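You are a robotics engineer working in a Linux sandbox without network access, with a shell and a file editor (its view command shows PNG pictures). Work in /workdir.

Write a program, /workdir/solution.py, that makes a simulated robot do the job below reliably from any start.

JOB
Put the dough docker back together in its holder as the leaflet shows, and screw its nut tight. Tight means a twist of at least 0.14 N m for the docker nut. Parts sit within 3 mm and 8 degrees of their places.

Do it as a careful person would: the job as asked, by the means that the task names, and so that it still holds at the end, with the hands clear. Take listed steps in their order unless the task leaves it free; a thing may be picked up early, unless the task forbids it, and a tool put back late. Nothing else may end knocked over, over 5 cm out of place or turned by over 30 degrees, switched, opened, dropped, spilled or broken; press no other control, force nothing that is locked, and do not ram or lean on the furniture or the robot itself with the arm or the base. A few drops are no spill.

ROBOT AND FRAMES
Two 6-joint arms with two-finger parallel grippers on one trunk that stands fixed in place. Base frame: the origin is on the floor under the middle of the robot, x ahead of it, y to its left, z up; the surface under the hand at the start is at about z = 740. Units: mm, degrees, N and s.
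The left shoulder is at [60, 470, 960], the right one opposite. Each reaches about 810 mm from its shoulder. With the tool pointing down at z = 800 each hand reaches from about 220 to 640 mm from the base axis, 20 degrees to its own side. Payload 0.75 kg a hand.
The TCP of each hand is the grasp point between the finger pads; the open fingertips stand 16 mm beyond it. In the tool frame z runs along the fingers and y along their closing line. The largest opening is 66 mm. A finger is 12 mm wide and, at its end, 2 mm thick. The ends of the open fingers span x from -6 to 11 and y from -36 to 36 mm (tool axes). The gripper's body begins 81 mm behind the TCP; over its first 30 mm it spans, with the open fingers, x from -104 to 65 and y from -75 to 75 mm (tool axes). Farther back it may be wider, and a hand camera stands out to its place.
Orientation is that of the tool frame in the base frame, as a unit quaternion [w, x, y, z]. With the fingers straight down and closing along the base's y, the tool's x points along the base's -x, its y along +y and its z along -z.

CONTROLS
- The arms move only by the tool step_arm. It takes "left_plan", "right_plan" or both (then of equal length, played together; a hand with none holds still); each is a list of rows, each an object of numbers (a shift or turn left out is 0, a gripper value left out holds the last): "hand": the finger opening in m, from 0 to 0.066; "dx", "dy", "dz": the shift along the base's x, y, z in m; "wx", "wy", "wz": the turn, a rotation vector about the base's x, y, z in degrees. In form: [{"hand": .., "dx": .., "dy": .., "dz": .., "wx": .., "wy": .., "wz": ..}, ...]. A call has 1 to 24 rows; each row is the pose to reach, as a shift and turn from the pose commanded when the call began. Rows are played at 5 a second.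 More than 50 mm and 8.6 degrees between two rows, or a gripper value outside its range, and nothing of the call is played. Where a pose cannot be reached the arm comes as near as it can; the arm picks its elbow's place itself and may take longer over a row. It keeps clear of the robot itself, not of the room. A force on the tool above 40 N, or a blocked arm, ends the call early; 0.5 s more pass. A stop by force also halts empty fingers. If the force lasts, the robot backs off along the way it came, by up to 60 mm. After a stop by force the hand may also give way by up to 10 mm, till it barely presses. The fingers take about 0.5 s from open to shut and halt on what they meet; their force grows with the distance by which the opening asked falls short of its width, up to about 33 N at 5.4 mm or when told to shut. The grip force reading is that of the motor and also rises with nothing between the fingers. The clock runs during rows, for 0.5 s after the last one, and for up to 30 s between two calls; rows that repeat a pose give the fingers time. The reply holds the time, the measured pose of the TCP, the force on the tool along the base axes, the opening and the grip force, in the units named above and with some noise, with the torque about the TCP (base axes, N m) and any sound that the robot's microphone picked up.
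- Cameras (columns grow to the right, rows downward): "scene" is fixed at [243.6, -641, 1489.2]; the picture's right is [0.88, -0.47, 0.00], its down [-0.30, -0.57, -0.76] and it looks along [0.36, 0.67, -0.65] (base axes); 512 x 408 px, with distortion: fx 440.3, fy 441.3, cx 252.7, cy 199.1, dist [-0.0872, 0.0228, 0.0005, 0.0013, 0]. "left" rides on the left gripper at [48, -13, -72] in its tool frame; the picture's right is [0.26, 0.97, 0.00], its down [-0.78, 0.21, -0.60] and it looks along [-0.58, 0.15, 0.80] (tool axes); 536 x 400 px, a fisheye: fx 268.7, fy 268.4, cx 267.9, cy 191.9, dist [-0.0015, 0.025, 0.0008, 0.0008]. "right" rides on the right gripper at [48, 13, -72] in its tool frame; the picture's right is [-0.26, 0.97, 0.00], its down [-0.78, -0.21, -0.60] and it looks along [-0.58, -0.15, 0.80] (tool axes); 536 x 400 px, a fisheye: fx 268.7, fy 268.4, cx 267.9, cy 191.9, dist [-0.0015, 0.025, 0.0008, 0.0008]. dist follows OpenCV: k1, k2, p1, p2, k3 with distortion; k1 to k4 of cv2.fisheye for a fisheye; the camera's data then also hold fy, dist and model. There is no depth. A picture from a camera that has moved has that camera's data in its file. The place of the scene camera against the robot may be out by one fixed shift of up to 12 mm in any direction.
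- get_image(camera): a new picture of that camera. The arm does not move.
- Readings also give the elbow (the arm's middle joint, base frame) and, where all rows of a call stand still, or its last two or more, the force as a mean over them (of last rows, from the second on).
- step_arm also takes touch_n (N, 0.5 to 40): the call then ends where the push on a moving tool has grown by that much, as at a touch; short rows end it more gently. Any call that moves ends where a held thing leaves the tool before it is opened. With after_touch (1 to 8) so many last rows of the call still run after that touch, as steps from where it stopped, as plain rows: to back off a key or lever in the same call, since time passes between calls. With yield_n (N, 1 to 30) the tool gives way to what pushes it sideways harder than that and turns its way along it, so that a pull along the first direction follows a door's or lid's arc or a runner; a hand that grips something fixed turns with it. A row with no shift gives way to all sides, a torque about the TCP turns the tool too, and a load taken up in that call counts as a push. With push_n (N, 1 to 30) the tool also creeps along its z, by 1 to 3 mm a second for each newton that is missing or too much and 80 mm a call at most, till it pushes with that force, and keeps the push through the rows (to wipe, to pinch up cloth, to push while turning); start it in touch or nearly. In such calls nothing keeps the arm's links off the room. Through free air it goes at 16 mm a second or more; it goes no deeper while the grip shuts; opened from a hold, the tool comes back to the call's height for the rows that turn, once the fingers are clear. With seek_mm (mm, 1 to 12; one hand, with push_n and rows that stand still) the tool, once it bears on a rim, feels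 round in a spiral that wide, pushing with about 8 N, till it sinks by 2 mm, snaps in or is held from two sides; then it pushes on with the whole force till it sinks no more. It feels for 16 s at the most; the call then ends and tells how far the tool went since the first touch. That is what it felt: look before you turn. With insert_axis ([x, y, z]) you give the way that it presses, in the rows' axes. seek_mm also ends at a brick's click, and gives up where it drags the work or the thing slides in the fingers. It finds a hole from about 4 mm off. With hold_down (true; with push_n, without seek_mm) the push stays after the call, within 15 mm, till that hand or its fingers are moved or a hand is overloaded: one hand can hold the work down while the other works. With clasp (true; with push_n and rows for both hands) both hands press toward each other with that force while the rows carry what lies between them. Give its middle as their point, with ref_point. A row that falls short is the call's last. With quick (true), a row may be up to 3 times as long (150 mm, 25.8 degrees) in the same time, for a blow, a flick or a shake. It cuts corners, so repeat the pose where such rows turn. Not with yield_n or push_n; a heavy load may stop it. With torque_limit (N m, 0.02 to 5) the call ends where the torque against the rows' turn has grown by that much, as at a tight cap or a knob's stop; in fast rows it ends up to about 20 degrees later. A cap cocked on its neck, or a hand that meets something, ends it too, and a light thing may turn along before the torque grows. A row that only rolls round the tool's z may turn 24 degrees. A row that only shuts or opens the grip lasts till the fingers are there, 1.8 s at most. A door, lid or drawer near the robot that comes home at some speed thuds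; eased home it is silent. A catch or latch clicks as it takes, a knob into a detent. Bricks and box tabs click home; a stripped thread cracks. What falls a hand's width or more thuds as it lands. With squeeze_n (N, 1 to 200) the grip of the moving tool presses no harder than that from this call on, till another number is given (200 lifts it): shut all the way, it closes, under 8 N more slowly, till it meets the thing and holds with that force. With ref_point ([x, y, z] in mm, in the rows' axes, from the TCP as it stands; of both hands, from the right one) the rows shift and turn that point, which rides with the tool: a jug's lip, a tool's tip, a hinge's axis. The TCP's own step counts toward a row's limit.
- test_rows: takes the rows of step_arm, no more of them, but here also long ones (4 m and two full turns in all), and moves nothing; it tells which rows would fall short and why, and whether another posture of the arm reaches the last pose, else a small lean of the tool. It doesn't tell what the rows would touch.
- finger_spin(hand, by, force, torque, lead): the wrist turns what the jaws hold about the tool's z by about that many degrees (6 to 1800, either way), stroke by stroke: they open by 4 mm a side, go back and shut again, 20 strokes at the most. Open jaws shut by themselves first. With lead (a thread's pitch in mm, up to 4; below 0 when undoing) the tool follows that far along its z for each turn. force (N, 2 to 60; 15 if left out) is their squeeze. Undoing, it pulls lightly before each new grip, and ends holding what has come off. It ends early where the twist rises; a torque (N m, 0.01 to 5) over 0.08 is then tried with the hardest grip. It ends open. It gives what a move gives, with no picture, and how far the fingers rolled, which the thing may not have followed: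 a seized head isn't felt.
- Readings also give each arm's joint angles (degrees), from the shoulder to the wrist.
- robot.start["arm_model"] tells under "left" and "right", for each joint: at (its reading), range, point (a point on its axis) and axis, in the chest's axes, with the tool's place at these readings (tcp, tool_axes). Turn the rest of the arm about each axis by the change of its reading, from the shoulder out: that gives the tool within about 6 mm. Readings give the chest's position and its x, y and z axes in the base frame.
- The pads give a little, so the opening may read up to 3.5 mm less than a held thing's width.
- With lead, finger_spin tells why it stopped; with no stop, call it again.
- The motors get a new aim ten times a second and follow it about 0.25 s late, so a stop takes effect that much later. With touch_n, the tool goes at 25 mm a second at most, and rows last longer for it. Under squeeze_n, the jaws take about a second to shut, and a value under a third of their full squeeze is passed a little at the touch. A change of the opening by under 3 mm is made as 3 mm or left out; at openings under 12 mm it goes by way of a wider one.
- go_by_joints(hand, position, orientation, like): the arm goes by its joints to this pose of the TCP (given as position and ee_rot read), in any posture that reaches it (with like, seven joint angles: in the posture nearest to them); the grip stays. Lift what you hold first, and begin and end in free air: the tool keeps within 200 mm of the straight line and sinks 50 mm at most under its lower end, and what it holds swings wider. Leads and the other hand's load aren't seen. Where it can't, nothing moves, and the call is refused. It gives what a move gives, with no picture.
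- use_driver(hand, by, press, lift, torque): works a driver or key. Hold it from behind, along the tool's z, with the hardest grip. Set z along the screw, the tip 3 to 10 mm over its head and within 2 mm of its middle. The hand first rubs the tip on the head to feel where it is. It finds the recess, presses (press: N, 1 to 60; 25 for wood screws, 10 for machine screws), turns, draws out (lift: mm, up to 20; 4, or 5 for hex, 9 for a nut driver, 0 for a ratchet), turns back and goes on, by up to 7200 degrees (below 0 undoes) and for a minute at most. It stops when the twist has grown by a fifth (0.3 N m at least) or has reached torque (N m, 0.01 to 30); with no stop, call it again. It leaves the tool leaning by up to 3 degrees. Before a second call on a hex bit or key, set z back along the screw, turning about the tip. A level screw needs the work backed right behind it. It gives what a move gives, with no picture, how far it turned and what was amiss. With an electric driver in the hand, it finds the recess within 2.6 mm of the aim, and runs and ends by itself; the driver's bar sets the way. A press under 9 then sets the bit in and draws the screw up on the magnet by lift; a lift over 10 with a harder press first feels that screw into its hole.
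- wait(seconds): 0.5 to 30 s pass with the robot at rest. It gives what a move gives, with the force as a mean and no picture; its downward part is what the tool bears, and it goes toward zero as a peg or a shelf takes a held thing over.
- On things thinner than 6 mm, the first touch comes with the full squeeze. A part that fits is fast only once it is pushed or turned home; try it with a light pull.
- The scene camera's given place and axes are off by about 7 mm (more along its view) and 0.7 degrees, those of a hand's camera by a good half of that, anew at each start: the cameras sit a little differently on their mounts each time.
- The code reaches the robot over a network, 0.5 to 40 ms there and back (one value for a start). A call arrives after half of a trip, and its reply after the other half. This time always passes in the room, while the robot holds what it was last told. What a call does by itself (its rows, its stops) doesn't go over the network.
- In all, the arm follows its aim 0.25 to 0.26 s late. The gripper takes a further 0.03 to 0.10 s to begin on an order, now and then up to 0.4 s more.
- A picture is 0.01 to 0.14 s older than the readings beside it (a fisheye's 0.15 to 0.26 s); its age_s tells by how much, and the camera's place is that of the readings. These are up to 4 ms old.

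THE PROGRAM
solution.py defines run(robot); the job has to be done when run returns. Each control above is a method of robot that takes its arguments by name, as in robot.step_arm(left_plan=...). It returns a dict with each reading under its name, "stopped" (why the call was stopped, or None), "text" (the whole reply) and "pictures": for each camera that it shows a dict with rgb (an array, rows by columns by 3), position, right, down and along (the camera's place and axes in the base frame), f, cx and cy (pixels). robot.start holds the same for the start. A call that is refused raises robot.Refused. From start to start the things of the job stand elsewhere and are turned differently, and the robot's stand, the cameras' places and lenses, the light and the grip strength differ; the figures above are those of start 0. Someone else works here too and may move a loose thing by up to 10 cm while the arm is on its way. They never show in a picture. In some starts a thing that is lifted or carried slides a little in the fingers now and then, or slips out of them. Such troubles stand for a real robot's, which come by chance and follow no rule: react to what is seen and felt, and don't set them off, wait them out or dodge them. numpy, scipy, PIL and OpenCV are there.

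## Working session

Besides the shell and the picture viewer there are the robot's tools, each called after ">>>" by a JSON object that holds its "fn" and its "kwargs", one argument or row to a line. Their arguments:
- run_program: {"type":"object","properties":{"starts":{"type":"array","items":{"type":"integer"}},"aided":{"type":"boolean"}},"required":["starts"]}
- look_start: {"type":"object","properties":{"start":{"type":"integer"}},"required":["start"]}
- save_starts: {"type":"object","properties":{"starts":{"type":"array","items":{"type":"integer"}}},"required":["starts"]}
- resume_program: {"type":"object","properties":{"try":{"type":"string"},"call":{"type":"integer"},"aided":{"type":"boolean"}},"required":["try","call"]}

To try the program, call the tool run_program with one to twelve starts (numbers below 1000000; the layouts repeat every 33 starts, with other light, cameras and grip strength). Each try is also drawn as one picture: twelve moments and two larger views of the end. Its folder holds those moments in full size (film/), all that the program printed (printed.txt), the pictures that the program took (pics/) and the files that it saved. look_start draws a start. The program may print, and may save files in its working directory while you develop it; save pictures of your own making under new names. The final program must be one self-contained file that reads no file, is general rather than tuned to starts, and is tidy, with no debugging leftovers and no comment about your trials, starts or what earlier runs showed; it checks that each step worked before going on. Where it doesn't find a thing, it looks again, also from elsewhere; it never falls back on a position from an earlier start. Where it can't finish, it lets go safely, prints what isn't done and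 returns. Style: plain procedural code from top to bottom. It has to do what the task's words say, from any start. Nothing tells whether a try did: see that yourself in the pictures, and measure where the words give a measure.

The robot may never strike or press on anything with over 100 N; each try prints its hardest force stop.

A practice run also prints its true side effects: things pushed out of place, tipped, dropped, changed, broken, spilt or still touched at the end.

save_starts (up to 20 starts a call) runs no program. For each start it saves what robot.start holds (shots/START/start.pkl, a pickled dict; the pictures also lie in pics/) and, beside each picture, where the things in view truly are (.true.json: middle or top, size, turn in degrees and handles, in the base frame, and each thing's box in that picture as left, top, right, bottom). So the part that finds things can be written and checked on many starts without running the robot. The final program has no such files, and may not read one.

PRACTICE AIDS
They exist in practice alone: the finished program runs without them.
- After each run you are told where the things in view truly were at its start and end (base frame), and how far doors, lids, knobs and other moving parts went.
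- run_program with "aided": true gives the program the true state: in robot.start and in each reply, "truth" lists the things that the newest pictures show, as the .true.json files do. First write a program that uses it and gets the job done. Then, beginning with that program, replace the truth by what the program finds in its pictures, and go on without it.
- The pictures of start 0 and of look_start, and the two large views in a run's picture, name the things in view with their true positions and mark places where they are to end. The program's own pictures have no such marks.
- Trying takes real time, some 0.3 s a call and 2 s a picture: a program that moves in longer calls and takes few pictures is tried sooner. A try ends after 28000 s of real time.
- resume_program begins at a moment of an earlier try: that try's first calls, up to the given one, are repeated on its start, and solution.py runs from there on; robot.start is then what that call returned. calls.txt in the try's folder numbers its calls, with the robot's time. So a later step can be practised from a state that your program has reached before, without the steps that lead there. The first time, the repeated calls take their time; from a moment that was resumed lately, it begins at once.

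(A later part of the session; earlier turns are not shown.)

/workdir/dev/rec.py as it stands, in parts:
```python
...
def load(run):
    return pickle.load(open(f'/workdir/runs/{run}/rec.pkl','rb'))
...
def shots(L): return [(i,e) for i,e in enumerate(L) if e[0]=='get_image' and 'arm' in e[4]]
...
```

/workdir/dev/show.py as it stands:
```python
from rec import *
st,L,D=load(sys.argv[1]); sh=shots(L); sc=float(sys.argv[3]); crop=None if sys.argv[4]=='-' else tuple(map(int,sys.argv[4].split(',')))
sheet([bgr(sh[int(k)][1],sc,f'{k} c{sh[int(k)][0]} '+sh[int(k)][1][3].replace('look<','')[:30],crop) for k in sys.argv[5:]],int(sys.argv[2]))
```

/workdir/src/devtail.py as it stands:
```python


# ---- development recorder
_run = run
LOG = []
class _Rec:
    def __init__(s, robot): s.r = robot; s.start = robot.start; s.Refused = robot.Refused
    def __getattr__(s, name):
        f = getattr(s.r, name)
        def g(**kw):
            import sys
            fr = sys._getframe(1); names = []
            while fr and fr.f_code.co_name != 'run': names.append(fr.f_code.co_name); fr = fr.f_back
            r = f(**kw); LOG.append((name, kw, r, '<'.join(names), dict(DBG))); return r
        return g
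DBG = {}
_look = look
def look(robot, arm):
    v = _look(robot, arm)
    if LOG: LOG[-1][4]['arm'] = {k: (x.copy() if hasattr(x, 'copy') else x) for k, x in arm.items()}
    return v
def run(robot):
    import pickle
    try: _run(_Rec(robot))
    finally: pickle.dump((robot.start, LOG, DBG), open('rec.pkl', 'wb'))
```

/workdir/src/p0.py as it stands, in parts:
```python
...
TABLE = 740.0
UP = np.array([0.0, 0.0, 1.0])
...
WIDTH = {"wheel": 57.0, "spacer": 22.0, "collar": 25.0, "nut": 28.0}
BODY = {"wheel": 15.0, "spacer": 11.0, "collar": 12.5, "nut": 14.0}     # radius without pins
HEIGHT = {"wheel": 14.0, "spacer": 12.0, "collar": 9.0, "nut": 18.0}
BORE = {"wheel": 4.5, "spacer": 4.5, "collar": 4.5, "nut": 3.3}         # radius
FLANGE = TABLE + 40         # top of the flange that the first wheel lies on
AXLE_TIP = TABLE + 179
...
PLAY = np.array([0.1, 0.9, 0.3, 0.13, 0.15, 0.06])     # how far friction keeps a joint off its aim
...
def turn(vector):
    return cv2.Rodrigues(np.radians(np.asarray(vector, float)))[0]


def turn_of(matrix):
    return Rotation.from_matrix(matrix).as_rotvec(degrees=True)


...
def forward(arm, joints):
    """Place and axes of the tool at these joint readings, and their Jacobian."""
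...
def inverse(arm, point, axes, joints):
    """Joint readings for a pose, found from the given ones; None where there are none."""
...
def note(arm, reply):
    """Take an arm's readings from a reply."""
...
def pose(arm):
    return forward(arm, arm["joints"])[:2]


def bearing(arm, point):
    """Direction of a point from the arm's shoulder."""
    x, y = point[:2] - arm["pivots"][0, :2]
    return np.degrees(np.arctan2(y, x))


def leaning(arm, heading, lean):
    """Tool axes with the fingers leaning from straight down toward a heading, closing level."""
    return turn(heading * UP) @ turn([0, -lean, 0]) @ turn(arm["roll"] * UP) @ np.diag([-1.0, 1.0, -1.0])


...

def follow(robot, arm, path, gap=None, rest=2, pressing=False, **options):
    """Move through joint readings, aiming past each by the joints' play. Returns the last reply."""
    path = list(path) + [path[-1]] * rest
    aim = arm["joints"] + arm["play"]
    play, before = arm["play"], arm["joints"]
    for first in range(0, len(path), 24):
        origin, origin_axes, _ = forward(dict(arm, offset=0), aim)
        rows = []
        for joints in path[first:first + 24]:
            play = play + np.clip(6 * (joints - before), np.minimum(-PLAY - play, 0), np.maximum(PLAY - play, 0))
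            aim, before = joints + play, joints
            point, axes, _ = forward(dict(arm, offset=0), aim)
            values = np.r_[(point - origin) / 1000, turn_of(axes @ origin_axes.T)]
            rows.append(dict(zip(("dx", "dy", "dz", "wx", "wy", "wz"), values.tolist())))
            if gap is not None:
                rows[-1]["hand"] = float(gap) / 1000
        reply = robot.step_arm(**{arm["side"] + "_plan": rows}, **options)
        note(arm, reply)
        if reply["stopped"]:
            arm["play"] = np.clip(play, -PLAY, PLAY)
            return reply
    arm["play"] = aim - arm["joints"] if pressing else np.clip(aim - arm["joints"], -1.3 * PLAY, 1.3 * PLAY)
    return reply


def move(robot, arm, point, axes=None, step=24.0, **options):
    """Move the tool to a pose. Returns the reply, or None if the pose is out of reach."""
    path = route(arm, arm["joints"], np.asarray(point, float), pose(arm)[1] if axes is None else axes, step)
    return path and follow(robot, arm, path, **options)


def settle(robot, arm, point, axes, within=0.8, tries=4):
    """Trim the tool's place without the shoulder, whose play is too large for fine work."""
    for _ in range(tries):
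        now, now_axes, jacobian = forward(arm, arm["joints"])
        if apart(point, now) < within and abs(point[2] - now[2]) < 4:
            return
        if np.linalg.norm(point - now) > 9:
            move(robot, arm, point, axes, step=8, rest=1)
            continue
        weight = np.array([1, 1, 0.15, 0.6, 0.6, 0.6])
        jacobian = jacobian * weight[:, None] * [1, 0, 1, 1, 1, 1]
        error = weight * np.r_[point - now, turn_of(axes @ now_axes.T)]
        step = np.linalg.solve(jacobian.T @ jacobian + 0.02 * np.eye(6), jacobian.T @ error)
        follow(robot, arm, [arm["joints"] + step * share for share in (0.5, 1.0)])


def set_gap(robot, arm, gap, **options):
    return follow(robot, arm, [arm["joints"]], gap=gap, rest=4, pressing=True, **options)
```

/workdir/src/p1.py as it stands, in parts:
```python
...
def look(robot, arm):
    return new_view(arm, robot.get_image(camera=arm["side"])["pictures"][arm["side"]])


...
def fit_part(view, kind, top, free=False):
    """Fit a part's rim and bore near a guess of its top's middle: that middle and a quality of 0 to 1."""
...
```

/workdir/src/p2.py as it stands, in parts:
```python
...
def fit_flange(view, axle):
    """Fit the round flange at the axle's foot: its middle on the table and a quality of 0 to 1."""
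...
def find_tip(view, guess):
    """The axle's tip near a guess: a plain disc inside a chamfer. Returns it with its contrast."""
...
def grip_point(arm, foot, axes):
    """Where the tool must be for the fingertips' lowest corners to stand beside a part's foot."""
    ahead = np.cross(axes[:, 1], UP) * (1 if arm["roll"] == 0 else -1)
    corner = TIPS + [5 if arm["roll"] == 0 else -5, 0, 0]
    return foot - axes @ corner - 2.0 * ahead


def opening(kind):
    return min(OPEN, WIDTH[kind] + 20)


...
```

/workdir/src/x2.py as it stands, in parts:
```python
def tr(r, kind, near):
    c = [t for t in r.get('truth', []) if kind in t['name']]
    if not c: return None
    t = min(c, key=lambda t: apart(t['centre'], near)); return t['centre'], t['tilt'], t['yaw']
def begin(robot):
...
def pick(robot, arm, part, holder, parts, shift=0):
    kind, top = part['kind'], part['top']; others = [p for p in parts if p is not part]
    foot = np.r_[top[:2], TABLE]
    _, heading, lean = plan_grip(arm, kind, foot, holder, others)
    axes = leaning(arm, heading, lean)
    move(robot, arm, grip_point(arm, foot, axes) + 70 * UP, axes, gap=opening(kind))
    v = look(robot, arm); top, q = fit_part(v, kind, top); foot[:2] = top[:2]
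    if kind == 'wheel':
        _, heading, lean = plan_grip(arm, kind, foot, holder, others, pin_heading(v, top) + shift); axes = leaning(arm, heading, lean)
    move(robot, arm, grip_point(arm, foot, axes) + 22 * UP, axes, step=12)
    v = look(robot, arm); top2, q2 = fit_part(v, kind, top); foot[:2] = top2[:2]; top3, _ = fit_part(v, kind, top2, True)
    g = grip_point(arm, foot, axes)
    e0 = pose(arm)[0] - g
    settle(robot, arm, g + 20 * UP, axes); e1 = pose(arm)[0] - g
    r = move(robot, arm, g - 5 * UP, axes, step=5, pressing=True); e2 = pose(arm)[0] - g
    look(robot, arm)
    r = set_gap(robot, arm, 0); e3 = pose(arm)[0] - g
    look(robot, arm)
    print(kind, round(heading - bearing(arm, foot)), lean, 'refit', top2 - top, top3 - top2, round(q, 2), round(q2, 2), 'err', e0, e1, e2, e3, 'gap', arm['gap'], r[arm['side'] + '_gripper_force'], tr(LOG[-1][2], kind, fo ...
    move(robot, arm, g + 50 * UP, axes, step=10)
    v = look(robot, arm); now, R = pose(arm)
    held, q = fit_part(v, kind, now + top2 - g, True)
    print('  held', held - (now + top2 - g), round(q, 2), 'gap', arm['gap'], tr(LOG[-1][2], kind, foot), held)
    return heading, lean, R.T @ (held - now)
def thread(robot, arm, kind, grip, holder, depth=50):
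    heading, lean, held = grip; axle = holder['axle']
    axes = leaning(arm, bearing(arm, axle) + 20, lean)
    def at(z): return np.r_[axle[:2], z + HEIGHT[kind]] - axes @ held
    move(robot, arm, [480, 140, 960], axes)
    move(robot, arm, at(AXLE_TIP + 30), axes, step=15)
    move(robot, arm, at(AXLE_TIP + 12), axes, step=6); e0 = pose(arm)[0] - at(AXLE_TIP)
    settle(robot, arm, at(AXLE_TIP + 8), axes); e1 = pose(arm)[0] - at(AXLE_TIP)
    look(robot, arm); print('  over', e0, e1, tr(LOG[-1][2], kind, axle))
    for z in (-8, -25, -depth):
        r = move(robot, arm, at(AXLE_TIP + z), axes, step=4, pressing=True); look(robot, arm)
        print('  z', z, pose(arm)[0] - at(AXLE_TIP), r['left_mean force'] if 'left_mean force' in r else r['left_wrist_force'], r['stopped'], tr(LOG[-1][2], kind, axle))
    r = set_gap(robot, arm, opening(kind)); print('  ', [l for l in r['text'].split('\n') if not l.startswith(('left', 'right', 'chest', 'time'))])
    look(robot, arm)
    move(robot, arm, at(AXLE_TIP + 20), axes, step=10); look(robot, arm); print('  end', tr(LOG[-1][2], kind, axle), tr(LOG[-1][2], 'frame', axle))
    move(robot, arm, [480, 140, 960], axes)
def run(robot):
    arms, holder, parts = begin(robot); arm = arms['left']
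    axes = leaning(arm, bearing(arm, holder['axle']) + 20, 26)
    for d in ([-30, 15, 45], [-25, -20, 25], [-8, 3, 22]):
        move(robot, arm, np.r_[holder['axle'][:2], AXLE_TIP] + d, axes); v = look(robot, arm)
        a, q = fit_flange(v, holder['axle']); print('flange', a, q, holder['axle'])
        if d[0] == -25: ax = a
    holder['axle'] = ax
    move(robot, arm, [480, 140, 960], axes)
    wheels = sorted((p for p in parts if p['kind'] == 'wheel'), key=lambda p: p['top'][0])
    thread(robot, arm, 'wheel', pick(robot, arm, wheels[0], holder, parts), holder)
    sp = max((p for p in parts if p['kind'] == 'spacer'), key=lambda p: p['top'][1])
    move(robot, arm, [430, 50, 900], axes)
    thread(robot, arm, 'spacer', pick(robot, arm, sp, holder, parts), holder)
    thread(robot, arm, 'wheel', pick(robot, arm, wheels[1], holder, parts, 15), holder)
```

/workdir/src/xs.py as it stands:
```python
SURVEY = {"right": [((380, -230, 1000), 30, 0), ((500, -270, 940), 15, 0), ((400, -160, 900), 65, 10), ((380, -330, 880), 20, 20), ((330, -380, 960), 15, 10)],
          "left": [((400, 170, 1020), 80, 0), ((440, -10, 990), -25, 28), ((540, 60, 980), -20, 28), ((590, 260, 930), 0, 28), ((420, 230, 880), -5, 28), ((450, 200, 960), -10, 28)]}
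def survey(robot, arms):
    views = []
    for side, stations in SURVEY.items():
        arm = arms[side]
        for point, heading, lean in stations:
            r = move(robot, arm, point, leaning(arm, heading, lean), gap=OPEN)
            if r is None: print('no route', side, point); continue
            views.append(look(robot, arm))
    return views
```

View /workdir/pics/a.png

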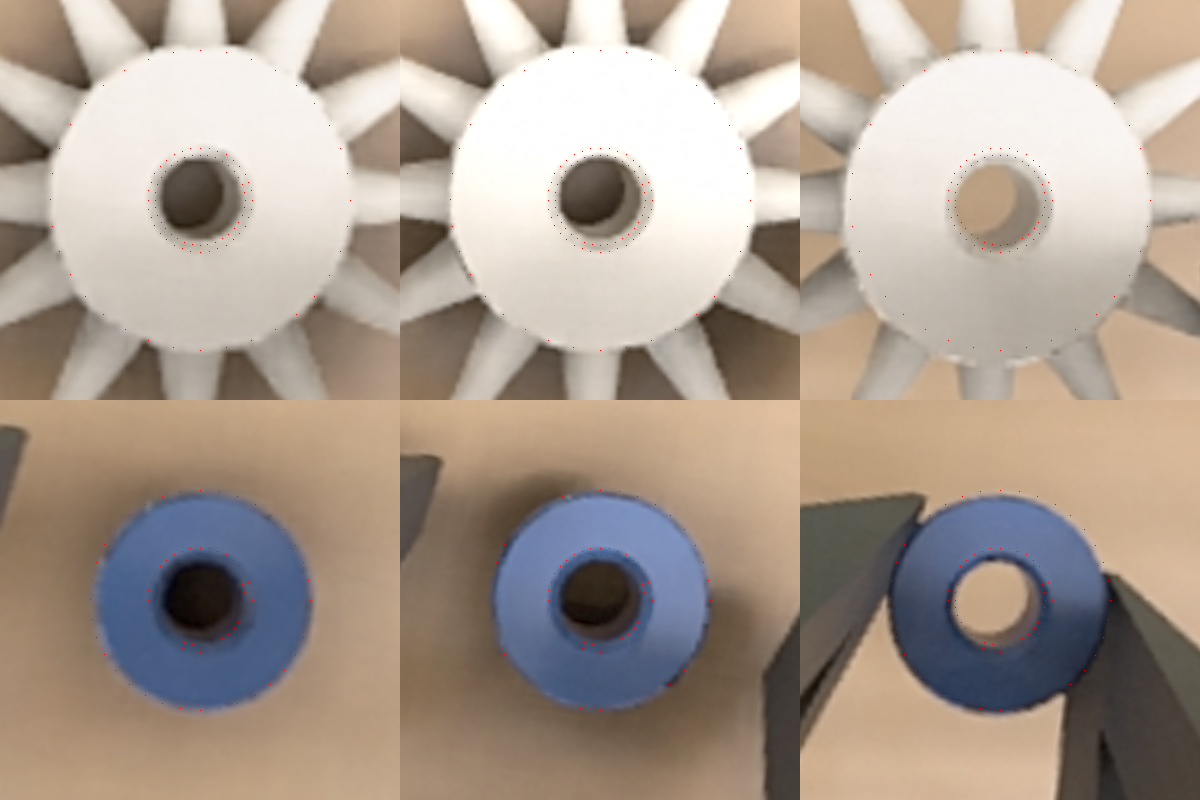

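```bash
cd /workdir/src; python3 - <<'E'
s=open('p0.py').read()
s=s.replace('"wheel": 15.0, "spacer": 11.0,','"wheel": 15.2, "spacer": 10.8,').replace('{"wheel": 4.5, "spacer": 4.5, "collar": 4.5, "nut": 3.3}','{"wheel": 4.3, "spacer": 4.3, "collar": 4.3, "nut": 3.3}')
a=s.index('def follow'); b=s.index('def move')
s=s[:a]+'''def follow(robot, arm, path, gap=None, rest=2, pressing=False, **options):
    """Move through joint readings, leading each moving joint by its play. Returns the last reply."""
    path = np.array(path)
    lead = PLAY * np.clip(np.diff(path, axis=0, prepend=[arm["joints"]]) / 0.12, -1, 1)
    aims = list(path + lead) + [path[-1] + lead[-1]] + [path[-1]] * (rest - 1)
    aim = arm["joints"] + arm["play"]
    for first in range(0, len(aims), 24):
        origin, origin_axes, _ = forward(dict(arm, offset=0), aim)
        rows = []
        for aim in aims[first:first + 24]:
            point, axes, _ = forward(dict(arm, offset=0), aim)
            values = np.r_[(point - origin) / 1000, turn_of(axes @ origin_axes.T)]
            rows.append(dict(zip(("dx", "dy", "dz", "wx", "wy", "wz"), values.tolist())))
            if gap is not None:
                rows[-1]["hand"] = float(gap) / 1000
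        reply = robot.step_arm(**{arm["side"] + "_plan": rows}, **options)
        note(arm, reply)
        if reply["stopped"]:
            arm["play"] = np.zeros(6)
            return reply
    arm["play"] = (aim - arm["joints"]) * (1.0 if pressing else 0.5)
    return reply


'''+s[b:]
s=s.replace('move(robot, arm, point, axes, step=8, rest=1)','move(robot, arm, point, axes, step=6)')
s=s.replace('''    return follow(robot, arm, [arm["joints"]], gap=gap, rest=4, pressing=True, **options)''','''    """Work the fingers while the arm's aim stays as it is."""
    reply = robot.step_arm(**{arm["side"] + "_plan": [{"hand": float(gap) / 1000}] * 3}, **options)
    note(arm, reply)
    return reply''')
open('p0.py','w').write(s)
s=open('devtail.py').read()
s=s.replace("def run(robot):\n    import pickle","""_follow = follow
def follow(robot, arm, path, **kw):
    before = arm['joints'].copy(); r = _follow(robot, arm, path, **kw)
    LOG[-1][4]['follow'] = (arm['side'], before, np.array(path), arm['joints'].copy(), kw, forward(arm, path[-1])[0], pose(arm)[0]); return r
def run(robot):
    import pickle""")
open('devtail.py','w').write(s)
s=open('x2.py').read()
s=s[:s.index('def thread')]
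s=s.replace("r = move(robot, arm, g - 5 * UP, axes, step=5, pressing=True); e2 = pose(arm)[0] - g","r = lower(robot, arm, g + 1.5 * UP, axes); e2 = pose(arm)[0] - g; print('F', r[arm['side'] + '_wrist_force'])")
s+='''
def lower(robot, arm, point, axes):
    move(robot, arm, point + 5 * UP, axes, step=5)
    for _ in range(3):
        r = move(robot, arm, point, axes, step=2.5)
        if pose(arm)[0][2] < point[2] + 1.5: break
    return r
def extra(r): return [l for l in r['text'].split('\\n') if not l.startswith(('left', 'right', 'chest', 'time', 'stops so'))]
def bring(robot, arms, part, holder, parts, spot):
    arm = arms['right']; kind = part['kind']
    move(robot, arms['left'], [450, 220, 960])
    heading, lean, held = pick(robot, arm, part, holder, parts)
    axes = leaning(arm, bearing(arm, spot), lean); g = grip_point(arm, spot, axes)
    move(robot, arm, g + 50 * UP, axes); r = lower(robot, arm, g + 1.5 * UP, axes); set_gap(robot, arm, opening(kind))
    move(robot, arm, g + 60 * UP, axes, step=12); v = look(robot, arm); part['top'][:2] = spot[:2]; part['top'], q = fit_part(v, kind, part['top'])
    print('staged', part['top'], q, tr(LOG[-1][2], kind, spot), r['right_wrist_force'])
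    move(robot, arm, [330, -380, 960], leaning(arm, 15, 10))
'''
open('x2.py','w').write(s)
E
cat > x3.py <<'E'
def run(robot):
    arms, holder, parts = begin(robot); arm = arms['left']; axle = holder['axle']
    axes = leaning(arm, bearing(arm, axle) + 30, 26)
    move(robot, arm, np.r_[axle[:2], AXLE_TIP] + [-8, 3, 22], axes); axle, q = fit_flange(look(robot, arm), axle)
    move(robot, arm, np.r_[axle[:2], AXLE_TIP] + [-8, 3, -25], axes, step=8); tip, q = find_tip(look(robot, arm), axle); print(axle, tip, q)
    move(robot, arm, np.r_[axle[:2], AXLE_TIP] + [-8, 3, 40], axes)
    nut = [p for p in parts if p['kind'] == 'nut'][0]
    bring(robot, arms, nut, holder, parts, np.array([380., 40, TABLE]))
    move(robot, arm, [400, 60, 900], axes)
    heading, lean, held = pick(robot, arm, nut, holder, parts)
    def at(z, axes): return np.r_[tip[:2], z + 18] - axes @ held
    move(robot, arm, [480, 140, 960], axes)
    move(robot, arm, at(AXLE_TIP + 25, axes), axes, step=15)
    move(robot, arm, at(AXLE_TIP + 7, axes), axes, step=5)
    settle(robot, arm, at(AXLE_TIP + 6, axes), axes, within=0.5)
    look(robot, arm); print('over', pose(arm)[0] - at(AXLE_TIP, axes), tr(LOG[-1][2], 'nut', axle))
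    for z in (0, -4, -8, -12):
        r = move(robot, arm, at(AXLE_TIP + z, axes), axes, step=2, pressing=True); look(robot, arm)
        print('  z', z, pose(arm)[0] - at(AXLE_TIP, axes), r['left_wrist_force'], extra(r), tr(LOG[-1][2], 'nut', axle))
    print(LOG[-1][2]['truth'])
    now = pose(arm)[0]; centre = now + axes @ held
    for k in range(1, 3):
        path = []; q = arm['joints']
        for a in np.linspace(0, -9, 4)[1:]:
            R = turn(a * UP) @ pose(arm)[1]; q = inverse(arm, centre - R @ held - 2 * UP, R, q); path.append(q)
        r = follow(robot, arm, path, pressing=True); look(robot, arm)
        print('  turn', pose(arm)[0] + pose(arm)[1] @ held - centre, r['left_wrist_force'], r['left_wrist_torque'], extra(r), tr(LOG[-1][2], 'nut', axle))
    r = set_gap(robot, arm, 44); look(robot, arm); print('open', extra(r), tr(LOG[-1][2], 'nut', axle))
E
cat p0.py p1.py p2.py xs.py x2.py x3.py devtail.py > ../solution.py
```

```text
(no output)
```

>>> {"fn": "run_program", "kwargs": {
  "starts": [2],
  "aided": true
}}

```text
start 2: the program ran to its end; ended at 115 s after 86 calls; force stops 0; side effects: none; picture: runs/010_start2/film.png
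truly, at the start (base frame, mm): pin wheel middle [371.0, 203.0, 747.0], turned -121.0 degrees; docker spacer middle [479.0, 40.0, 746.0], turned -90.0 degrees; pin wheel middle [422.0, 340.0, 747.0], turned -98.0 degrees; docker spacer middle [395.0, -85.0, 746.0], turned -115.0 degrees; pin wheel middle [548.0, 234.0, 747.0], turned -84.0 degrees; docker spacer middle [487.0, -137.0, 746.0], turned -104.0 degrees; pin wheel middle [687.0, 231.0, 747.0], turned -67.0 degrees; docker spacer middle [633.0, -271.0, 746.0], turned -75.0 degrees; pin wheel middle [589.0, 332.0, 747.0], turned 3.0 degrees; end collar middle [686.0, -126.0, 744.0], turned -125.0 degrees; docker nut middle [457.0, -284.0, 749.0], turned -77.0 degrees; docker frame middle [570.0, -18.0, 836.0], turned -90.0 degrees
truly, at the end (base frame, mm): pin wheel middle [371.0, 203.0, 747.0], turned -121.0 degrees; docker spacer middle [479.0, 40.0, 746.0], turned -90.0 degrees; pin wheel middle [422.0, 340.0, 747.0], turned -98.0 degrees; docker spacer middle [395.0, -85.0, 746.0], turned -115.0 degrees; pin wheel middle [548.0, 234.0, 747.0], turned -84.0 degrees; docker spacer middle [487.0, -137.0, 746.0], turned -104.0 degrees; pin wheel middle [687.0, 231.0, 747.0], turned -67.0 degrees; docker spacer middle [633.0, -271.0, 746.0], turned -75.0 degrees; pin wheel middle [589.0, 332.0, 747.0], turned 3.0 degrees; end collar middle [686.0, -126.0, 744.0], turned -125.0 degrees; docker nut middle [570.0, 80.0, 925.0], turned -40.0 degrees; docker frame middle [570.0, -17.0, 836.0], turned -90.0 degrees; leaflet middle [878.0, 39.0, 873.0], turned -95.0 degrees
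-3.6] 0.44 gap 26.2 ([386.0, 38.0, 799.0], 1, -44.0) [383.1  36.3 805.8]
over [ 0.5 -0.4  5.7] ([570.0, 80.0, 931.0], 0, -22.0)
  z 0 [1.5 0.2 0. ] [5.4, -6.3, 5.2] [] ([571.0, 80.0, 925.0], 0, -22.0)
  z -4 [0.5 0.3 0.2] [4.8, -3.9, 6.3] [] ([571.0, 80.0, 925.0], 0, -22.0)
  z -8 [ 0.1  0.5 -0.2] [-2.4, 3.2, 2.7] [] ([570.0, 80.0, 925.0], 0, -22.0)
  z -12 [ 2.9  0.3 -0.3] [2.3, -2.6, 6.6] [] ([573.0, 80.0, 925.0], 1, -22.0)
[{'name': 'pin wheel', 'centre': [371.0, 203.0, 747.0], 'size': [57.0, 57.0, 14.0], 'yaw': -121.0, 'tilt': 0, 'foot_top_z': [740.0, 754.0]}, {'name': 'docker spacer', 'centre': [479.0, 40.0, 746.0], 'size': [22.0, 22.0, 12.0], 'yaw': -90.0, 'tilt': 0, 'foot_top_z': [740.0, 752.0]}, {'name': 'pin wheel', 'centre': [422.0, 340.0, 747.0], 'size': [57.0, 57.0, 14.0], 'yaw': -98.0, 'tilt': 0, 'foot_top_z': [740.0, 754.0]}, {'name': 'docker spacer', 'centre': [395.0, -85.0, 746.0], 'size': [22.0, 22.0, 12.0], 'yaw': -115.0, 'tilt': 0, 'foot_top_z': [740.0, 752.0]}, {'name': 'pin wheel', 'centre': [548.0, 234.0, 747.0], 'size': [57.0, 57.0, 14.0], 'yaw': -84.0, 'tilt': 0, 'foot_top_z': [740.0, 754.0]}, {'name': 'docker spacer', 'centre': [487.0, -137.0, 746.0], 'size': [22.0, 22.0, 12.0], 'yaw': -104.0, 'tilt': 0, 'foot_top_z': [740.0, 752.0]}, {'name': 'pin wheel', 'centre': [687.0, 231.0, 747.0], 'size': [57.0, 57.0, 14.0], 'yaw': -67.0, 'tilt': 0, 'foot_top_z': [740.0, 754.0]}, {'name': 'docker spacer', 'centre': [633.0, -271.0, 746.0], 'size': [22.0, 22.0, 12.0], 'yaw': -75.0, 'tilt': 0, 'foot_top_z': [740.0, 752.0]}, {'name': 'pin wheel', 'centre': [589.0, 332.0, 747.0], 'size': [57.0, 57.0, 14.0], 'yaw': 3.0, 'tilt': 0, 'foot_top_z': [740.0, 754.0]}, {'name': 'end collar', 'centre': [686.0, -126.0, 744.0], 'size': [25.0, 25.0, 9.0], 'yaw': -125.0, 'tilt':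 0, 'foot_top_z': [740.0, 749.0]}, {'name': 'docker nut', 'centre': [573.0, 80.0, 925.0], 'size': [28.0, 28.0, 18.0], 'yaw': -22.0, 'tilt': 1, 'foot_top_z': [916.0, 935.0]}, {'name': 'docker frame', 'centre': [571.0, -17.0, 836.0], 'size': [215.0, 25.0, 167.0], 'yaw': -90.0, 'tilt': 1, 'foot_top_z': [752.0, 919.0]}, {'name': 'leaflet', 'centre': [878.0, 39.0, 873.0], 'size': [420.0, 193.0, 265.0], 'yaw': -95.0, 'tilt': 0, 'foot_top_z': [740.0, 1005.0]}]
  turn [-0.2  0.3  0.4] [2.4, -2.2, 2.9] [0.31, 0.07, 0.04] [] ([573.0, 80.0, 925.0], 1, -31.0)
  turn [-0.9  0.9  0.4] [-3.1, 1.8, -1.9] [0.05, -0.15, -0.02] [] ([572.0, 81.0, 925.0], 1, -40.0)
open [] ([570.0, 80.0, 925.0], 0, -40.0)
```

```bash
cd /workdir; head -12 runs/010_start2/printed.txt | cut -c1-260; cd dev; python3 - <<'E'
from rec import *
np.set_printoptions(precision=1)
st,L,D=load('010_start2')
for i,e in enumerate(L):
    if 'follow' in e[4]:
        side,b,path,a,kw,want,got=e[4]['follow']; print(i,side[0],e[3].split('<')[2][:6],len(path),'mv',(path[-1]-b)[:3],'err',(a-path[-1])[:5],got-want)
print(len(shots(L)))
E
python3 show.py 010_start2 5 1.1 120,40,420,280 13 14 15 16 17 18 22 23 24 30
```

```text
[568.2  78.2 740. ] [566.2  78.7 919. ] 0.3222782
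F [-1.4, 0.1, -0.6]
nut 0 10 refit [-0.8  0.1  0. ] [ 0.7  0.2 -0.9] 0.69 0.66 err [ 1.3 -1.1 19.7] [ 0.2  0.1 19.4] [-1.  -0.4  0.6] [-0.8 -0.2  0.8] gap 26.2 33.0 ([457.0, -283.0, 749.0], 0, -77.0)
  held [ 1.7  1.  -1.2] 0.5 gap 26.2 ([457.0, -282.0, 798.0], 1, -77.0) [ 456.8 -280.3  807.1]
staged [381.7  38.4 758. ] 0.69153416 ([384.0, 38.0, 749.0], 0, -44.0) [-1.4, -2.4, 0.1]
F [1.6, -1.2, -0.9]
nut 24 26 refit [-0.2  0.5  0. ] [-0.1 -0.1 -0.9] 0.83 0.62 err [-0.7  1.1 23.7] [ 0.   0.3 24. ] [0.9 0.3 1.6] [0.4 0.5 1.5] gap 26.2 32.9 ([384.0, 40.0, 749.0], 1, -44.0)
  held [-0.8  0.8 -3.6] 0.44 gap 26.2 ([386.0, 38.0, 799.0], 1, -44.0) [383.1  36.3 805.8]
over [ 0.5 -0.4  5.7] ([570.0, 80.0, 931.0], 0, -22.0)
  z 0 [1.5 0.2 0. ] [5.4, -6.3, 5.2] [] ([571.0, 80.0, 925.0], 0, -22.0)
  z -4 [0.5 0.3 0.2] [4.8, -3.9, 6.3] [] ([571.0, 80.0, 925.0], 0, -22.0)
  z -8 [ 0.1  0.5 -0.2] [-2.4, 3.2, 2.7] [] ([570.0, 80.0, 925.0], 0, -22.0)
0 r move 15 mv [-25.2 -18.2  38.9] err [-0.6  0.1 -0.5  1.   0.9] [-0.4 -0.8  2.2]
2 r move 6 mv [-11.9  18.3 -15.5] err [-0.1 -0.2  0.7  0.5  0.3] [-4.1 -0.5 -1.6]
4 r move 10 mv [16.2 -7.4 20.2] err [-0.5  0.1 -0.2  0.9  0.3] [ 0.6 -0.9 -0.1]
6 r move 9 mv [-15.6 -21.   36.4] err [-0.3 -0.8 -0.1  0.2  0.4] [ 1.2 -1.4  5. ]
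8 r move 5 mv [ -5.3 -14.6  -3.6] err [ 0.3 -0.5  0.  -0.2  0.2] [-1.   0.6  2.4]
10 l move 19 mv [  3.8  22.8 -11.3] err [-0.6  1.3 -0.8  1.   1.2] [ 0.7  0.9 -6. ]
12 l move 20 mv [ 15.4  17.4 -19.7] err [-0.2  1.9 -2.5  1.3  3. ] [-1.2  0.7 -8.7]
14 l move 6 mv [-12.    2.4  -3.3] err [-0.4  1.  -0.9  0.8  1. ] [ 1.1  1.7 -6.6]
16 l move 9 mv [-17.9 -13.9  33.2] err [-0.2 -0.4  0.8  0.3 -0.1] [-2.5  2.1 -1.5]
18 l move 8 mv [ 15.5 -17.1  38. ] err [ 0.2 -1.5  0.3 -0.3  0.7] [-1.3  1.2  9.3]
20 l move 4 mv [ -0.8   0.2 -16.1] err [ 0.3  0.3 -0.2 -0.   0.6] [-1.4 -0.9 -2.1]
22 l move 7 mv [  2.5  35.7 -56.5] err [ 0.   0.4 -0.1  0.3 -0.4] [ 0.1 -1.9 -3.7]
24 l move 6 mv [0.  1.  6.5] err [-0.1 -0.1  0.3 -0.1 -0.1] [-0.1  1.2 -0.6]
26 l move 3 mv [  0.1  -0.8 -11. ] err [ 0.   1.3 -2.5  0.1  1.5] [ 1.6 -1.5 -0.2]
27 l move 8 mv [ -4.2 -39.2  64.6] err [ 0.3 -0.5 -0.4 -0.1  0.5] [-0.5 -2.1  6.3]
28 r move 9 mv [  6.3  40.2 -21.7] err [-0.3  0.1  0.7  0.2  0.2] [-4.2 -3.7 -3.7]
30 r move 4 mv [0.3 6.1 0.4] err [-0.1  0.3  0.  -0.2 -0.3] [ 0.5 -1.  -2.3]
32 r settle 2 mv [0.2 0.  0.1] err [ 0.  -0.   0.   0.5 -0.1] [-0.3  1.1  0.1]
33 r settle 2 mv [-0.1  0.  -0. ] err [ 0.   0.   0.  -0.1 -0.1] [ 0.2  0.1 -0.1]
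34 r move 3 mv [0.  1.8 0.1] err [ 0.1  0.3  0.2  0.2 -0.1] [-2.  -0.1 -2.8]
35 r move 2 mv [-0.1  0.4 -0.2] err [ 0.1  0.1  0.1 -0.3  0.1] [-1.  -0.4 -0.9]
39 r move 5 mv [-0.1 -6.6 -0.6] err [ 0.1 -0.2  0.3  0.2 -0.2] [-1.1  1.   0.3]
41 r move 14 mv [ 32.4  29.8 -56.9] err [ 0.   0.3  0.2 -0.  -0.3] [-0.6 -0.5 -4.2]
42 r move 8 mv [-0.   3.6  0.7] err [-0.2 -0.1  0.8 -0.  -0.6] [ 1.4 -2.6 -2.5]
43 r move 2 mv [ 0.2  0.6 -0.8] err [-0.3 -0.4  0.7  0.2 -0.2] [ 0.9 -2.7 -0.1]
45 r move 5 mv [ 0.2 -4.8 -2.1] err [-0.3  1.7 -2.1  0.2  1. ] [ 2.8  0.7 -6.5]
47 r move 19 mv [-38.7 -73.2  80.7] err [ 1.  -0.8 -1.4 -0.4  1. ] [ 2.5  4.8 11.4]
48 l move 8 mv [ 19.   19.8 -17.1] err [ 0.1  0.1  0.1 -0.4  0.3] [-0.7  1.1 -1. ]
49 l move 4 mv [0.4 4.  9.2] err [-0.3 -0.4  0.5  0.7 -0.3] [-0.4  2.2  0.6]
51 l move 5 mv [ 0.4  6.3 -0.3] err [-0.1 -0.6  0.8  0.  -0.6] [-0.9  1.6  1.7]
53 l settle 2 mv [-0.   0.  -0.1] err [ 0.   0.   0.3 -0.8 -0.2] [-0.   1.  -0.9]
54 l settle 2 mv [ 0.   0.  -0.2] err [-0.  -0.   0.3  0.8 -0.1] [-2.1  1.  -1.7]
55 l settle 2 mv [-0.1  0.  -0.3] err [ 0.1  0.   0.2 -0.3  0. ] [-0.8  1.2 -1.2]
56 l settle 2 mv [-0.   0.  -0.2] err [ 0.  -0.   0.3 -0.6 -0.4] [ 0.1  0.3 -0.3]
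57 l move 4 mv [ 0.1  2.5 -1. ] err [-0.1 -0.2  0.5  0.7  0. ] [-1.6  2.7 -0.7]
58 l move 3 mv [ 0.1  0.9 -0.6] err [-0.1 -0.   0.  -0.2 -0.1] [1.  0.3 0.1]
62 l move 5 mv [ 0.1 -6.1  0. ] err [-0.1  0.2 -0.6 -0.2  0.1] [ 2.7 -1.7  1.3]
64 l move 9 mv [-14.5 -12.5 -11.4] err [ 0.5  0.1 -0.5 -0.5  0.3] [-0.6 -3.3  2.3]
65 l move 7 mv [ -1.7  25.1 -43.8] err [ 0.3  1.7 -1.9  0.   0.4] [ 1.  -4.9 -6.7]
66 l move 3 mv [-0.3 -2.   6. ] err [ 0.1  0.9 -0.6 -0.1  0.3] [-0.1 -0.8 -6.9]
67 l settle 2 mv [-0.1  0.  -1.1] err [ 0.  -0.  -0.7  0.3  0.4] [ 0.2 -1.2  4.5]
68 l settle 2 mv [-0.   0.   0.7] err [-0.  -0.  -0.   0.1 -0.2] [ 0.6 -0.5  0.5]
69 l settle 2 mv [0.  0.  0.1] err [-0.   0.   0.1  0.  -0.3] [ 0.5 -0.4 -0.4]
70 l settle 2 mv [ 0.   0.  -0.1] err [-0.   0.1 -0.   0.  -0.2] [ 0.4 -0.4 -0.3]
72 l move 3 mv [ 0.  -0.9  3. ] err [-0.1  0.4 -0.8 -0.   0.4] [1.5 0.2 0. ]
74 l move 3 mv [ 0.1 -0.4  1.5] err [ 0.1 -0.3 -0.1 -0.4  0.1] [0.5 0.3 4.2]
76 l move 5 mv [-0.1  0.3  0.8] err [ 0.2 -0.8  0.2 -0.7  0. ] [0.1 0.5 7.8]
78 l move 6 mv [-0.2  0.8  0.5] err [ 0.  -0.9 -0.1 -0.8 -0.3] [ 2.9  0.3 11.7]Traceback (most recent call last):
  File "<stdin>", line 6, in <module>
IndexError: list index out of range
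```

View /workdir/pics/a.png

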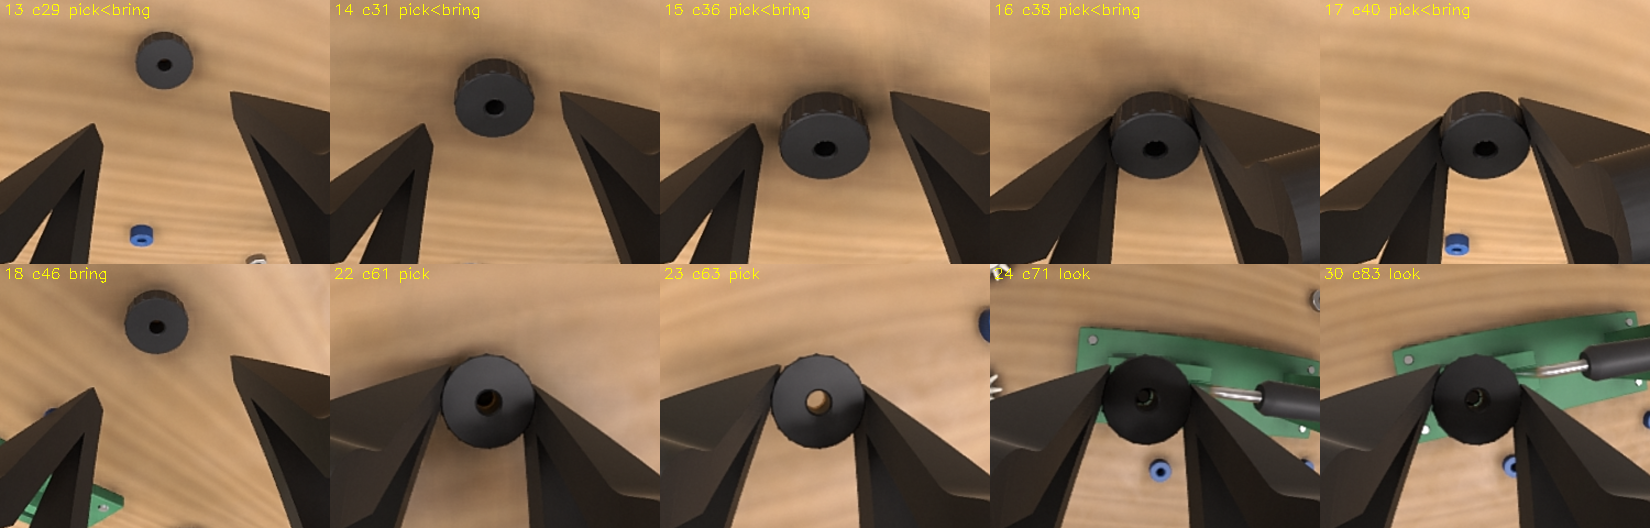

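```bash
cd /workdir/src; python3 - <<'E'
s=open('x3.py').read()
s=s[:s.index("    for z in (0, -4")]
s=s.replace("def run(robot):","""def swing(arm, foot, lean, first, last, step, sink=0):
    path, q = [], arm['joints']
    n = int(abs(last - first) / step) + 1
    for h in np.linspace(first, last, n + 1)[1:]:
        axes = leaning(arm, h, lean); q = inverse(arm, grip_point(arm, foot, axes) - sink * UP, axes, q); path.append(q)
    return path
def run(robot):""")
s+='''    for z in (0, -5):
        r = move(robot, arm, at(AXLE_TIP + z, axes), axes, step=2, pressing=True)
    set_gap(robot, arm, 46)
    foot = np.r_[tip[:2], AXLE_TIP - 2]; b = bearing(arm, foot); lean = 44; hi, lo = b + 55, b + 8
    axes = leaning(arm, lo, lean); move(robot, arm, grip_point(arm, foot, axes), axes)
    stops = 0; yaw0 = None
    for k in range(75):
        follow(robot, arm, swing(arm, foot, lean, lo, hi, 6)); axes = leaning(arm, hi, lean); g = grip_point(arm, foot, axes); e0 = pose(arm)[0] - g
        settle(robot, arm, g, axes, within=1.2); e1 = pose(arm)[0] - g
        v = look(robot, arm); top, q = fit_part(v, 'nut', foot + 18 * UP, True); t0 = tr(LOG[-1][2], 'nut', axle)
        r0 = set_gap(robot, arm, 0, squeeze_n=14)
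        r = follow(robot, arm, swing(arm, foot, lean, hi, lo, 5, 3), pressing=True, torque_limit=0.2)
        e2 = pose(arm)[0] - grip_point(arm, foot, pose(arm)[1])
        DBG.setdefault('strokes', []).append((k, e0, e1, e2, top, q, t0, r0['left_wrist_torque'], r['left_wrist_force'], r['left_wrist_torque'], r['left_gripper_force'], r['stopped'], extra(r)))
        set_gap(robot, arm, 46)
        if r['stopped']:
            stops += 1; print(k, r['stopped'], t0)
            axes = leaning(arm, lo, lean); move(robot, arm, grip_point(arm, foot, axes), axes)
            if stops > 2: break
        foot[2] = t0[0][2] - 9 + 1
    move(robot, arm, pose(arm)[0] + [-20, 10, 50])
'''
open('x4.py','w').write(s)
E
cat p0.py p1.py p2.py xs.py x2.py x4.py devtail.py | sed 's/^\( *\)print(kind, round/\1(kind, round/;s/^\( *\)print(.  held/\1(" held"," /;s/; print(.F., r.*$//' | sed "s/(\" held\",\" ', /(/" > ../solution.py; python3 -c "import ast;ast.parse(open('../solution.py').read())"
```

```text
(no output)
```

>>> {"fn": "run_program", "kwargs": {
  "starts": [2],
  "aided": true
}}

```text
start 2: the program ran to its end; ended at 901 s after 506 calls; force stops 0; side effects: none; picture: runs/011_start2/film.png
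truly, at the start (base frame, mm): pin wheel middle [371.0, 203.0, 747.0], turned -121.0 degrees; docker spacer middle [479.0, 40.0, 746.0], turned -90.0 degrees; pin wheel middle [422.0, 340.0, 747.0], turned -98.0 degrees; docker spacer middle [395.0, -85.0, 746.0], turned -115.0 degrees; pin wheel middle [548.0, 234.0, 747.0], turned -84.0 degrees; docker spacer middle [487.0, -137.0, 746.0], turned -104.0 degrees; pin wheel middle [687.0, 231.0, 747.0], turned -67.0 degrees; docker spacer middle [633.0, -271.0, 746.0], turned -75.0 degrees; pin wheel middle [589.0, 332.0, 747.0], turned 3.0 degrees; end collar middle [686.0, -126.0, 744.0], turned -125.0 degrees; docker nut middle [457.0, -284.0, 749.0], turned -77.0 degrees; docker frame middle [570.0, -18.0, 836.0], turned -90.0 degrees
truly, at the end (base frame, mm): pin wheel middle [371.0, 203.0, 747.0], turned -121.0 degrees; docker spacer middle [479.0, 40.0, 746.0], turned -90.0 degrees; pin wheel middle [422.0, 340.0, 747.0], turned -98.0 degrees; docker spacer middle [395.0, -85.0, 746.0], turned -115.0 degrees; pin wheel middle [548.0, 234.0, 747.0], turned -84.0 degrees; docker spacer middle [487.0, -137.0, 746.0], turned -104.0 degrees; pin wheel middle [687.0, 231.0, 747.0], turned -67.0 degrees; docker spacer middle [633.0, -271.0, 746.0], turned -75.0 degrees; pin wheel middle [589.0, 332.0, 747.0], turned 3.0 degrees; end collar middle [686.0, -126.0, 744.0], turned -125.0 degrees; docker nut middle [570.0, 80.0, 919.0], turned -23.0 degrees; docker frame middle [570.0, -17.0, 836.0], turned -90.0 degrees; leaflet middle [878.0, 39.0, 873.0], turned -95.0 degrees
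[567.3  79.7 740. ] [565.6  78.7 919. ] 0.42555887
staged [380.7  40.  758. ] 0.685983 ([384.0, 41.0, 749.0], 0, -45.0) [-2.6, -4.6, 0.5]
over [1.4 0.7 7.8] ([571.0, 80.0, 935.0], 1, -23.0)
49 stopped in row 6 (left hand): the torque grew by the amount asked; the commanded pose is now the measured one ([570.0, 80.0, 919.0], 0, -15.0)
53 stopped in row 7 (left hand): the torque grew by the amount asked; the commanded pose is now the measured one ([572.0, 80.0, 919.0], 1, -17.0)
66 stopped in row 7 (left hand): the torque grew by the amount asked; the commanded pose is now the measured one ([570.0, 80.0, 919.0], 0, -17.0)
```

```bash
cd /workdir/dev; python3 - <<'E' | tr -s ' '
from rec import *
st,L,D=load('011_start2')
for k,e0,e1,e2,top,q,t0,T0,F,T,gf,stop,ex in D['strokes']:
    if k<6 or 20<k<23 or 42<k<57 or k>63: print(k,e0,e2,round(top[2],1),round(q,2),t0[0],t0[2],'F',np.round(F).astype(int),'Tz',T0[2],T[2],gf,'STOP' if stop else '',[x for x in ex if 'stopped' not in x] or '')
print(np.array([s[4][2] for s in D['strokes']]))
E
```

```text
0 [-0.7 1.3 -1.2] [1. 0.8 3.4] 934.8 0.62 [570.0, 80.0, 925.0] -23.0 F [-2 1 4] Tz -0.04 -0.01 11.2 
1 [-0.3 -0.6 -1.2] [ 2. 1. -0.9] 934.4 0.62 [571.0, 79.0, 925.0] -71.0 F [2 0 3] Tz -0.04 -0.05 12.3 
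2 [ 1.1 1.4 -1.5] [3.1 0.5 3.2] 934.7 0.59 [572.0, 79.0, 925.0] -117.0 F [0 0 6] Tz -0.06 0.03 12.0 
3 [ 3.2 0.7 -0.4] [2.7 0.1 0.3] 934.6 0.64 [570.0, 79.0, 925.0] -164.0 F [ 4 -3 4] Tz 0.01 0.06 11.7 
4 [ 2.7 -1.2 4.1] [2. 0.7 1.2] 934.3 0.63 [571.0, 80.0, 925.0] 149.0 F [ 1 -1 4] Tz -0.07 0.0 11.4 
5 [ 1.7 0.8 -3.9] [ 1.9 1.1 -3.4] 934.1 0.63 [571.0, 79.0, 925.0] 103.0 F [ 3 -3 2] Tz 0.03 0.09 12.9 
21 [-0.3 -0.4 -4.7] [2.4 1.4 3.3] 932.3 0.63 [572.0, 79.0, 923.0] 72.0 F [0 0 5] Tz 0.0 0.02 12.2 
22 [ 0.7 0.5 -1.5] [ 1.6 0.3 -1.4] 932.3 0.6 [570.0, 80.0, 922.0] 25.0 F [ 1 -1 3] Tz -0.03 0.02 12.4 
43 [-0.9 -0.2 -0.5] [ 1.9 1.6 -0.5] 929.2 0.53 [570.0, 80.0, 920.0] 125.0 F [0 0 2] Tz 0.1 0.03 12.0 
44 [0.8 1.8 2.3] [3.2 0.4 3.1] 930.2 0.6 [571.0, 80.0, 920.0] 78.0 F [0 0 6] Tz -0.06 0.02 11.9 
45 [ 1.4 -0.1 -3.9] [ 0.6 1. -0.7] 927.9 0.58 [571.0, 80.0, 920.0] 31.0 F [0 0 0] Tz 0.04 -0.02 11.7 
46 [-0.3 0.2 2.5] [1.7 1.3 2.8] 929.0 0.55 [570.0, 80.0, 919.0] -13.0 F [-2 3 3] Tz 0.08 0.06 12.1 
47 [0.2 0.8 2.5] [ 1.2 -0.4 3.5] 929.5 0.62 [570.0, 80.0, 919.0] -15.0 F [ 2 -1 3] Tz 0.11 0.06 12.8 
48 [ 0.1 0.9 -0.8] [ 1.1 1.9 -0.3] 929.1 0.57 [569.0, 80.0, 919.0] -15.0 F [-1 1 5] Tz -0.04 0.04 12.2 
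49 [ 1.2 -0.1 -0. ] [-2.9 0.5 -0.1] 928.4 0.56 [570.0, 80.0, 919.0] -15.0 F [-3 3 0] Tz 0.01 -0.09 12.7 STOP 
50 [ 0.7 0.8 -0.2] [ 1.3 -0. 0.2] 928.8 0.55 [571.0, 80.0, 919.0] -17.0 F [ 2 -2 2] Tz -0.05 0.04 12.1 
51 [ 0.1 0.9 -0.9] [1.5 2.3 0.1] 928.5 0.56 [570.0, 80.0, 919.0] -17.0 F [-2 1 4] Tz 0.06 0.02 11.9 
52 [ 0.9 0.7 -5.4] [ 1.7 1.6 -1.6] 928.7 0.54 [570.0, 80.0, 919.0] -17.0 F [ 3 -1 1] Tz 0.11 -0.08 11.7 
53 [ 1.7 1.4 -1.7] [-2.8 1.1 -0.8] 928.8 0.64 [572.0, 80.0, 919.0] -17.0 F [-4 4 0] Tz 0.04 -0.06 12.8 STOP 
54 [ 0.3 0. -3.2] [ 2.7 1.5 -2.8] 928.9 0.67 [572.0, 80.0, 919.0] -17.0 F [ 4 -2 0] Tz 0.08 0.05 12.2 
55 [ 1.3 -0.3 0.7] [ 2.4 1.6 -1.7] 930.3 0.61 [572.0, 80.0, 919.0] -17.0 F [ 1 -3 2] Tz 0.03 0.09 12.4 
56 [ 1.5 4.1 -4.6] [ 1.7 1.3 -1.3] 928.8 0.62 [571.0, 80.0, 919.0] -17.0 F [0 0 1] Tz -0.05 0.09 12.1 
64 [ 0.8 2.2 -1.3] [2.5 1.6 0.1] 928.6 0.65 [572.0, 80.0, 919.0] -17.0 F [-1 0 4] Tz 0.06 0.04 12.7 
65 [-0.3 0.2 -5.3] [ 1.7 1. -1.2] 928.7 0.6 [570.0, 80.0, 919.0] -17.0 F [-2 1 1] Tz 0.01 -0.03 13.1 
66 [1.4 1.7 1.3] [-3.1 0.8 0.8] 929.1 0.58 [570.0, 80.0, 919.0] -17.0 F [-4 2 0] Tz -0.01 -0.07 11.8 STOP 
[934.8 934.4 934.7 934.6 934.3 934.1 934. 933.3 934.2 933.6 933.6 933.5 933.7 933.7 932.9 932.7 933.4 932.7 932.5 932.9 932.4 932.3 932.3 932.1 931.9 933.3 931.6 931.3 931.1 931.2 930.8 931. 930.8 930.4 930.3 931.
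 930.7 929.9 929.9 930.1 929.8 929.1 931. 929.2 930.2 927.9 929. 929.5 929.1 928.4 928.8 928.5 928.7 928.8 928.9 930.3 928.8 929. 929.1 928.8 929.1 928.5 928.7 928.8 928.6 928.7 929.1]
```

```bash
cd /workdir/src; cat > ../dev/embed.py <<'E'
from rec import *
import base64
st,L,D=load(sys.argv[1])
print('import pickle, base64\nSAVED = pickle.loads(base64.b64decode(%r))\n'%base64.b64encode(pickle.dumps({k:D[k] for k in('arms','holder')})))
E
(cd ../dev; python3 embed.py 011_start2) > saved.py; tail -3 ../runs/011_start2/calls.txt | cut -c1-150
cat > x5.py <<'E'
def swing(arm, centre, lean, first, last, step):
    path, q = [], arm['joints']
    for h in np.linspace(first, last, int(abs(last - first) / step) + 2)[1:]:
        q = inverse(arm, centre, leaning(arm, h, lean), q); path.append(q)
    return path
def run(robot):
    np.set_printoptions(precision=1, suppress=True)
    arm = SAVED['arms']['left']; note(arm, robot.start); arm['play'] = np.zeros(6)
    centre = np.array([566.3, 79.3, 924]); b = bearing(arm, centre); lean = 44; hi, lo = b + 50, b + 15
    for sq, lim in ((14, .15), (14, .2), (14, .25), (200, .15), (200, .2), (200, .25), (200, .3), (200, .35), (200, .4), (200, .5), (200, .6), (200, .8), (200, 2), (200, 2)):
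        axes = leaning(arm, hi, lean); move(robot, arm, centre, axes); settle(robot, arm, centre, axes)
        v = look(robot, arm); t0 = tr(LOG[-1][2], 'nut', centre)
        r0 = set_gap(robot, arm, 0, squeeze_n=sq); R0 = pose(arm)[1]
        r = follow(robot, arm, swing(arm, pose(arm)[0], lean, hi, lo, 1.6), pressing=True, torque_limit=lim)
        v = look(robot, arm); t1 = tr(LOG[-1][2], 'nut', centre)
        print(sq, lim, t0[2], t1[2], t1[0], 'rolled', turn_of(pose(arm)[1] @ R0.T)[2].round(1), r['left_wrist_force'], r['left_wrist_torque'], r['left_gripper_force'], [x[:18] for x in extra(r)])
        set_gap(robot, arm, 46)
E
cat p0.py p1.py p2.py xs.py x2.py saved.py x5.py devtail.py > ../solution.py
```

```text
504 898.0 s step_arm
505 899.8 s step_arm
506 901.3 s step_arm
```

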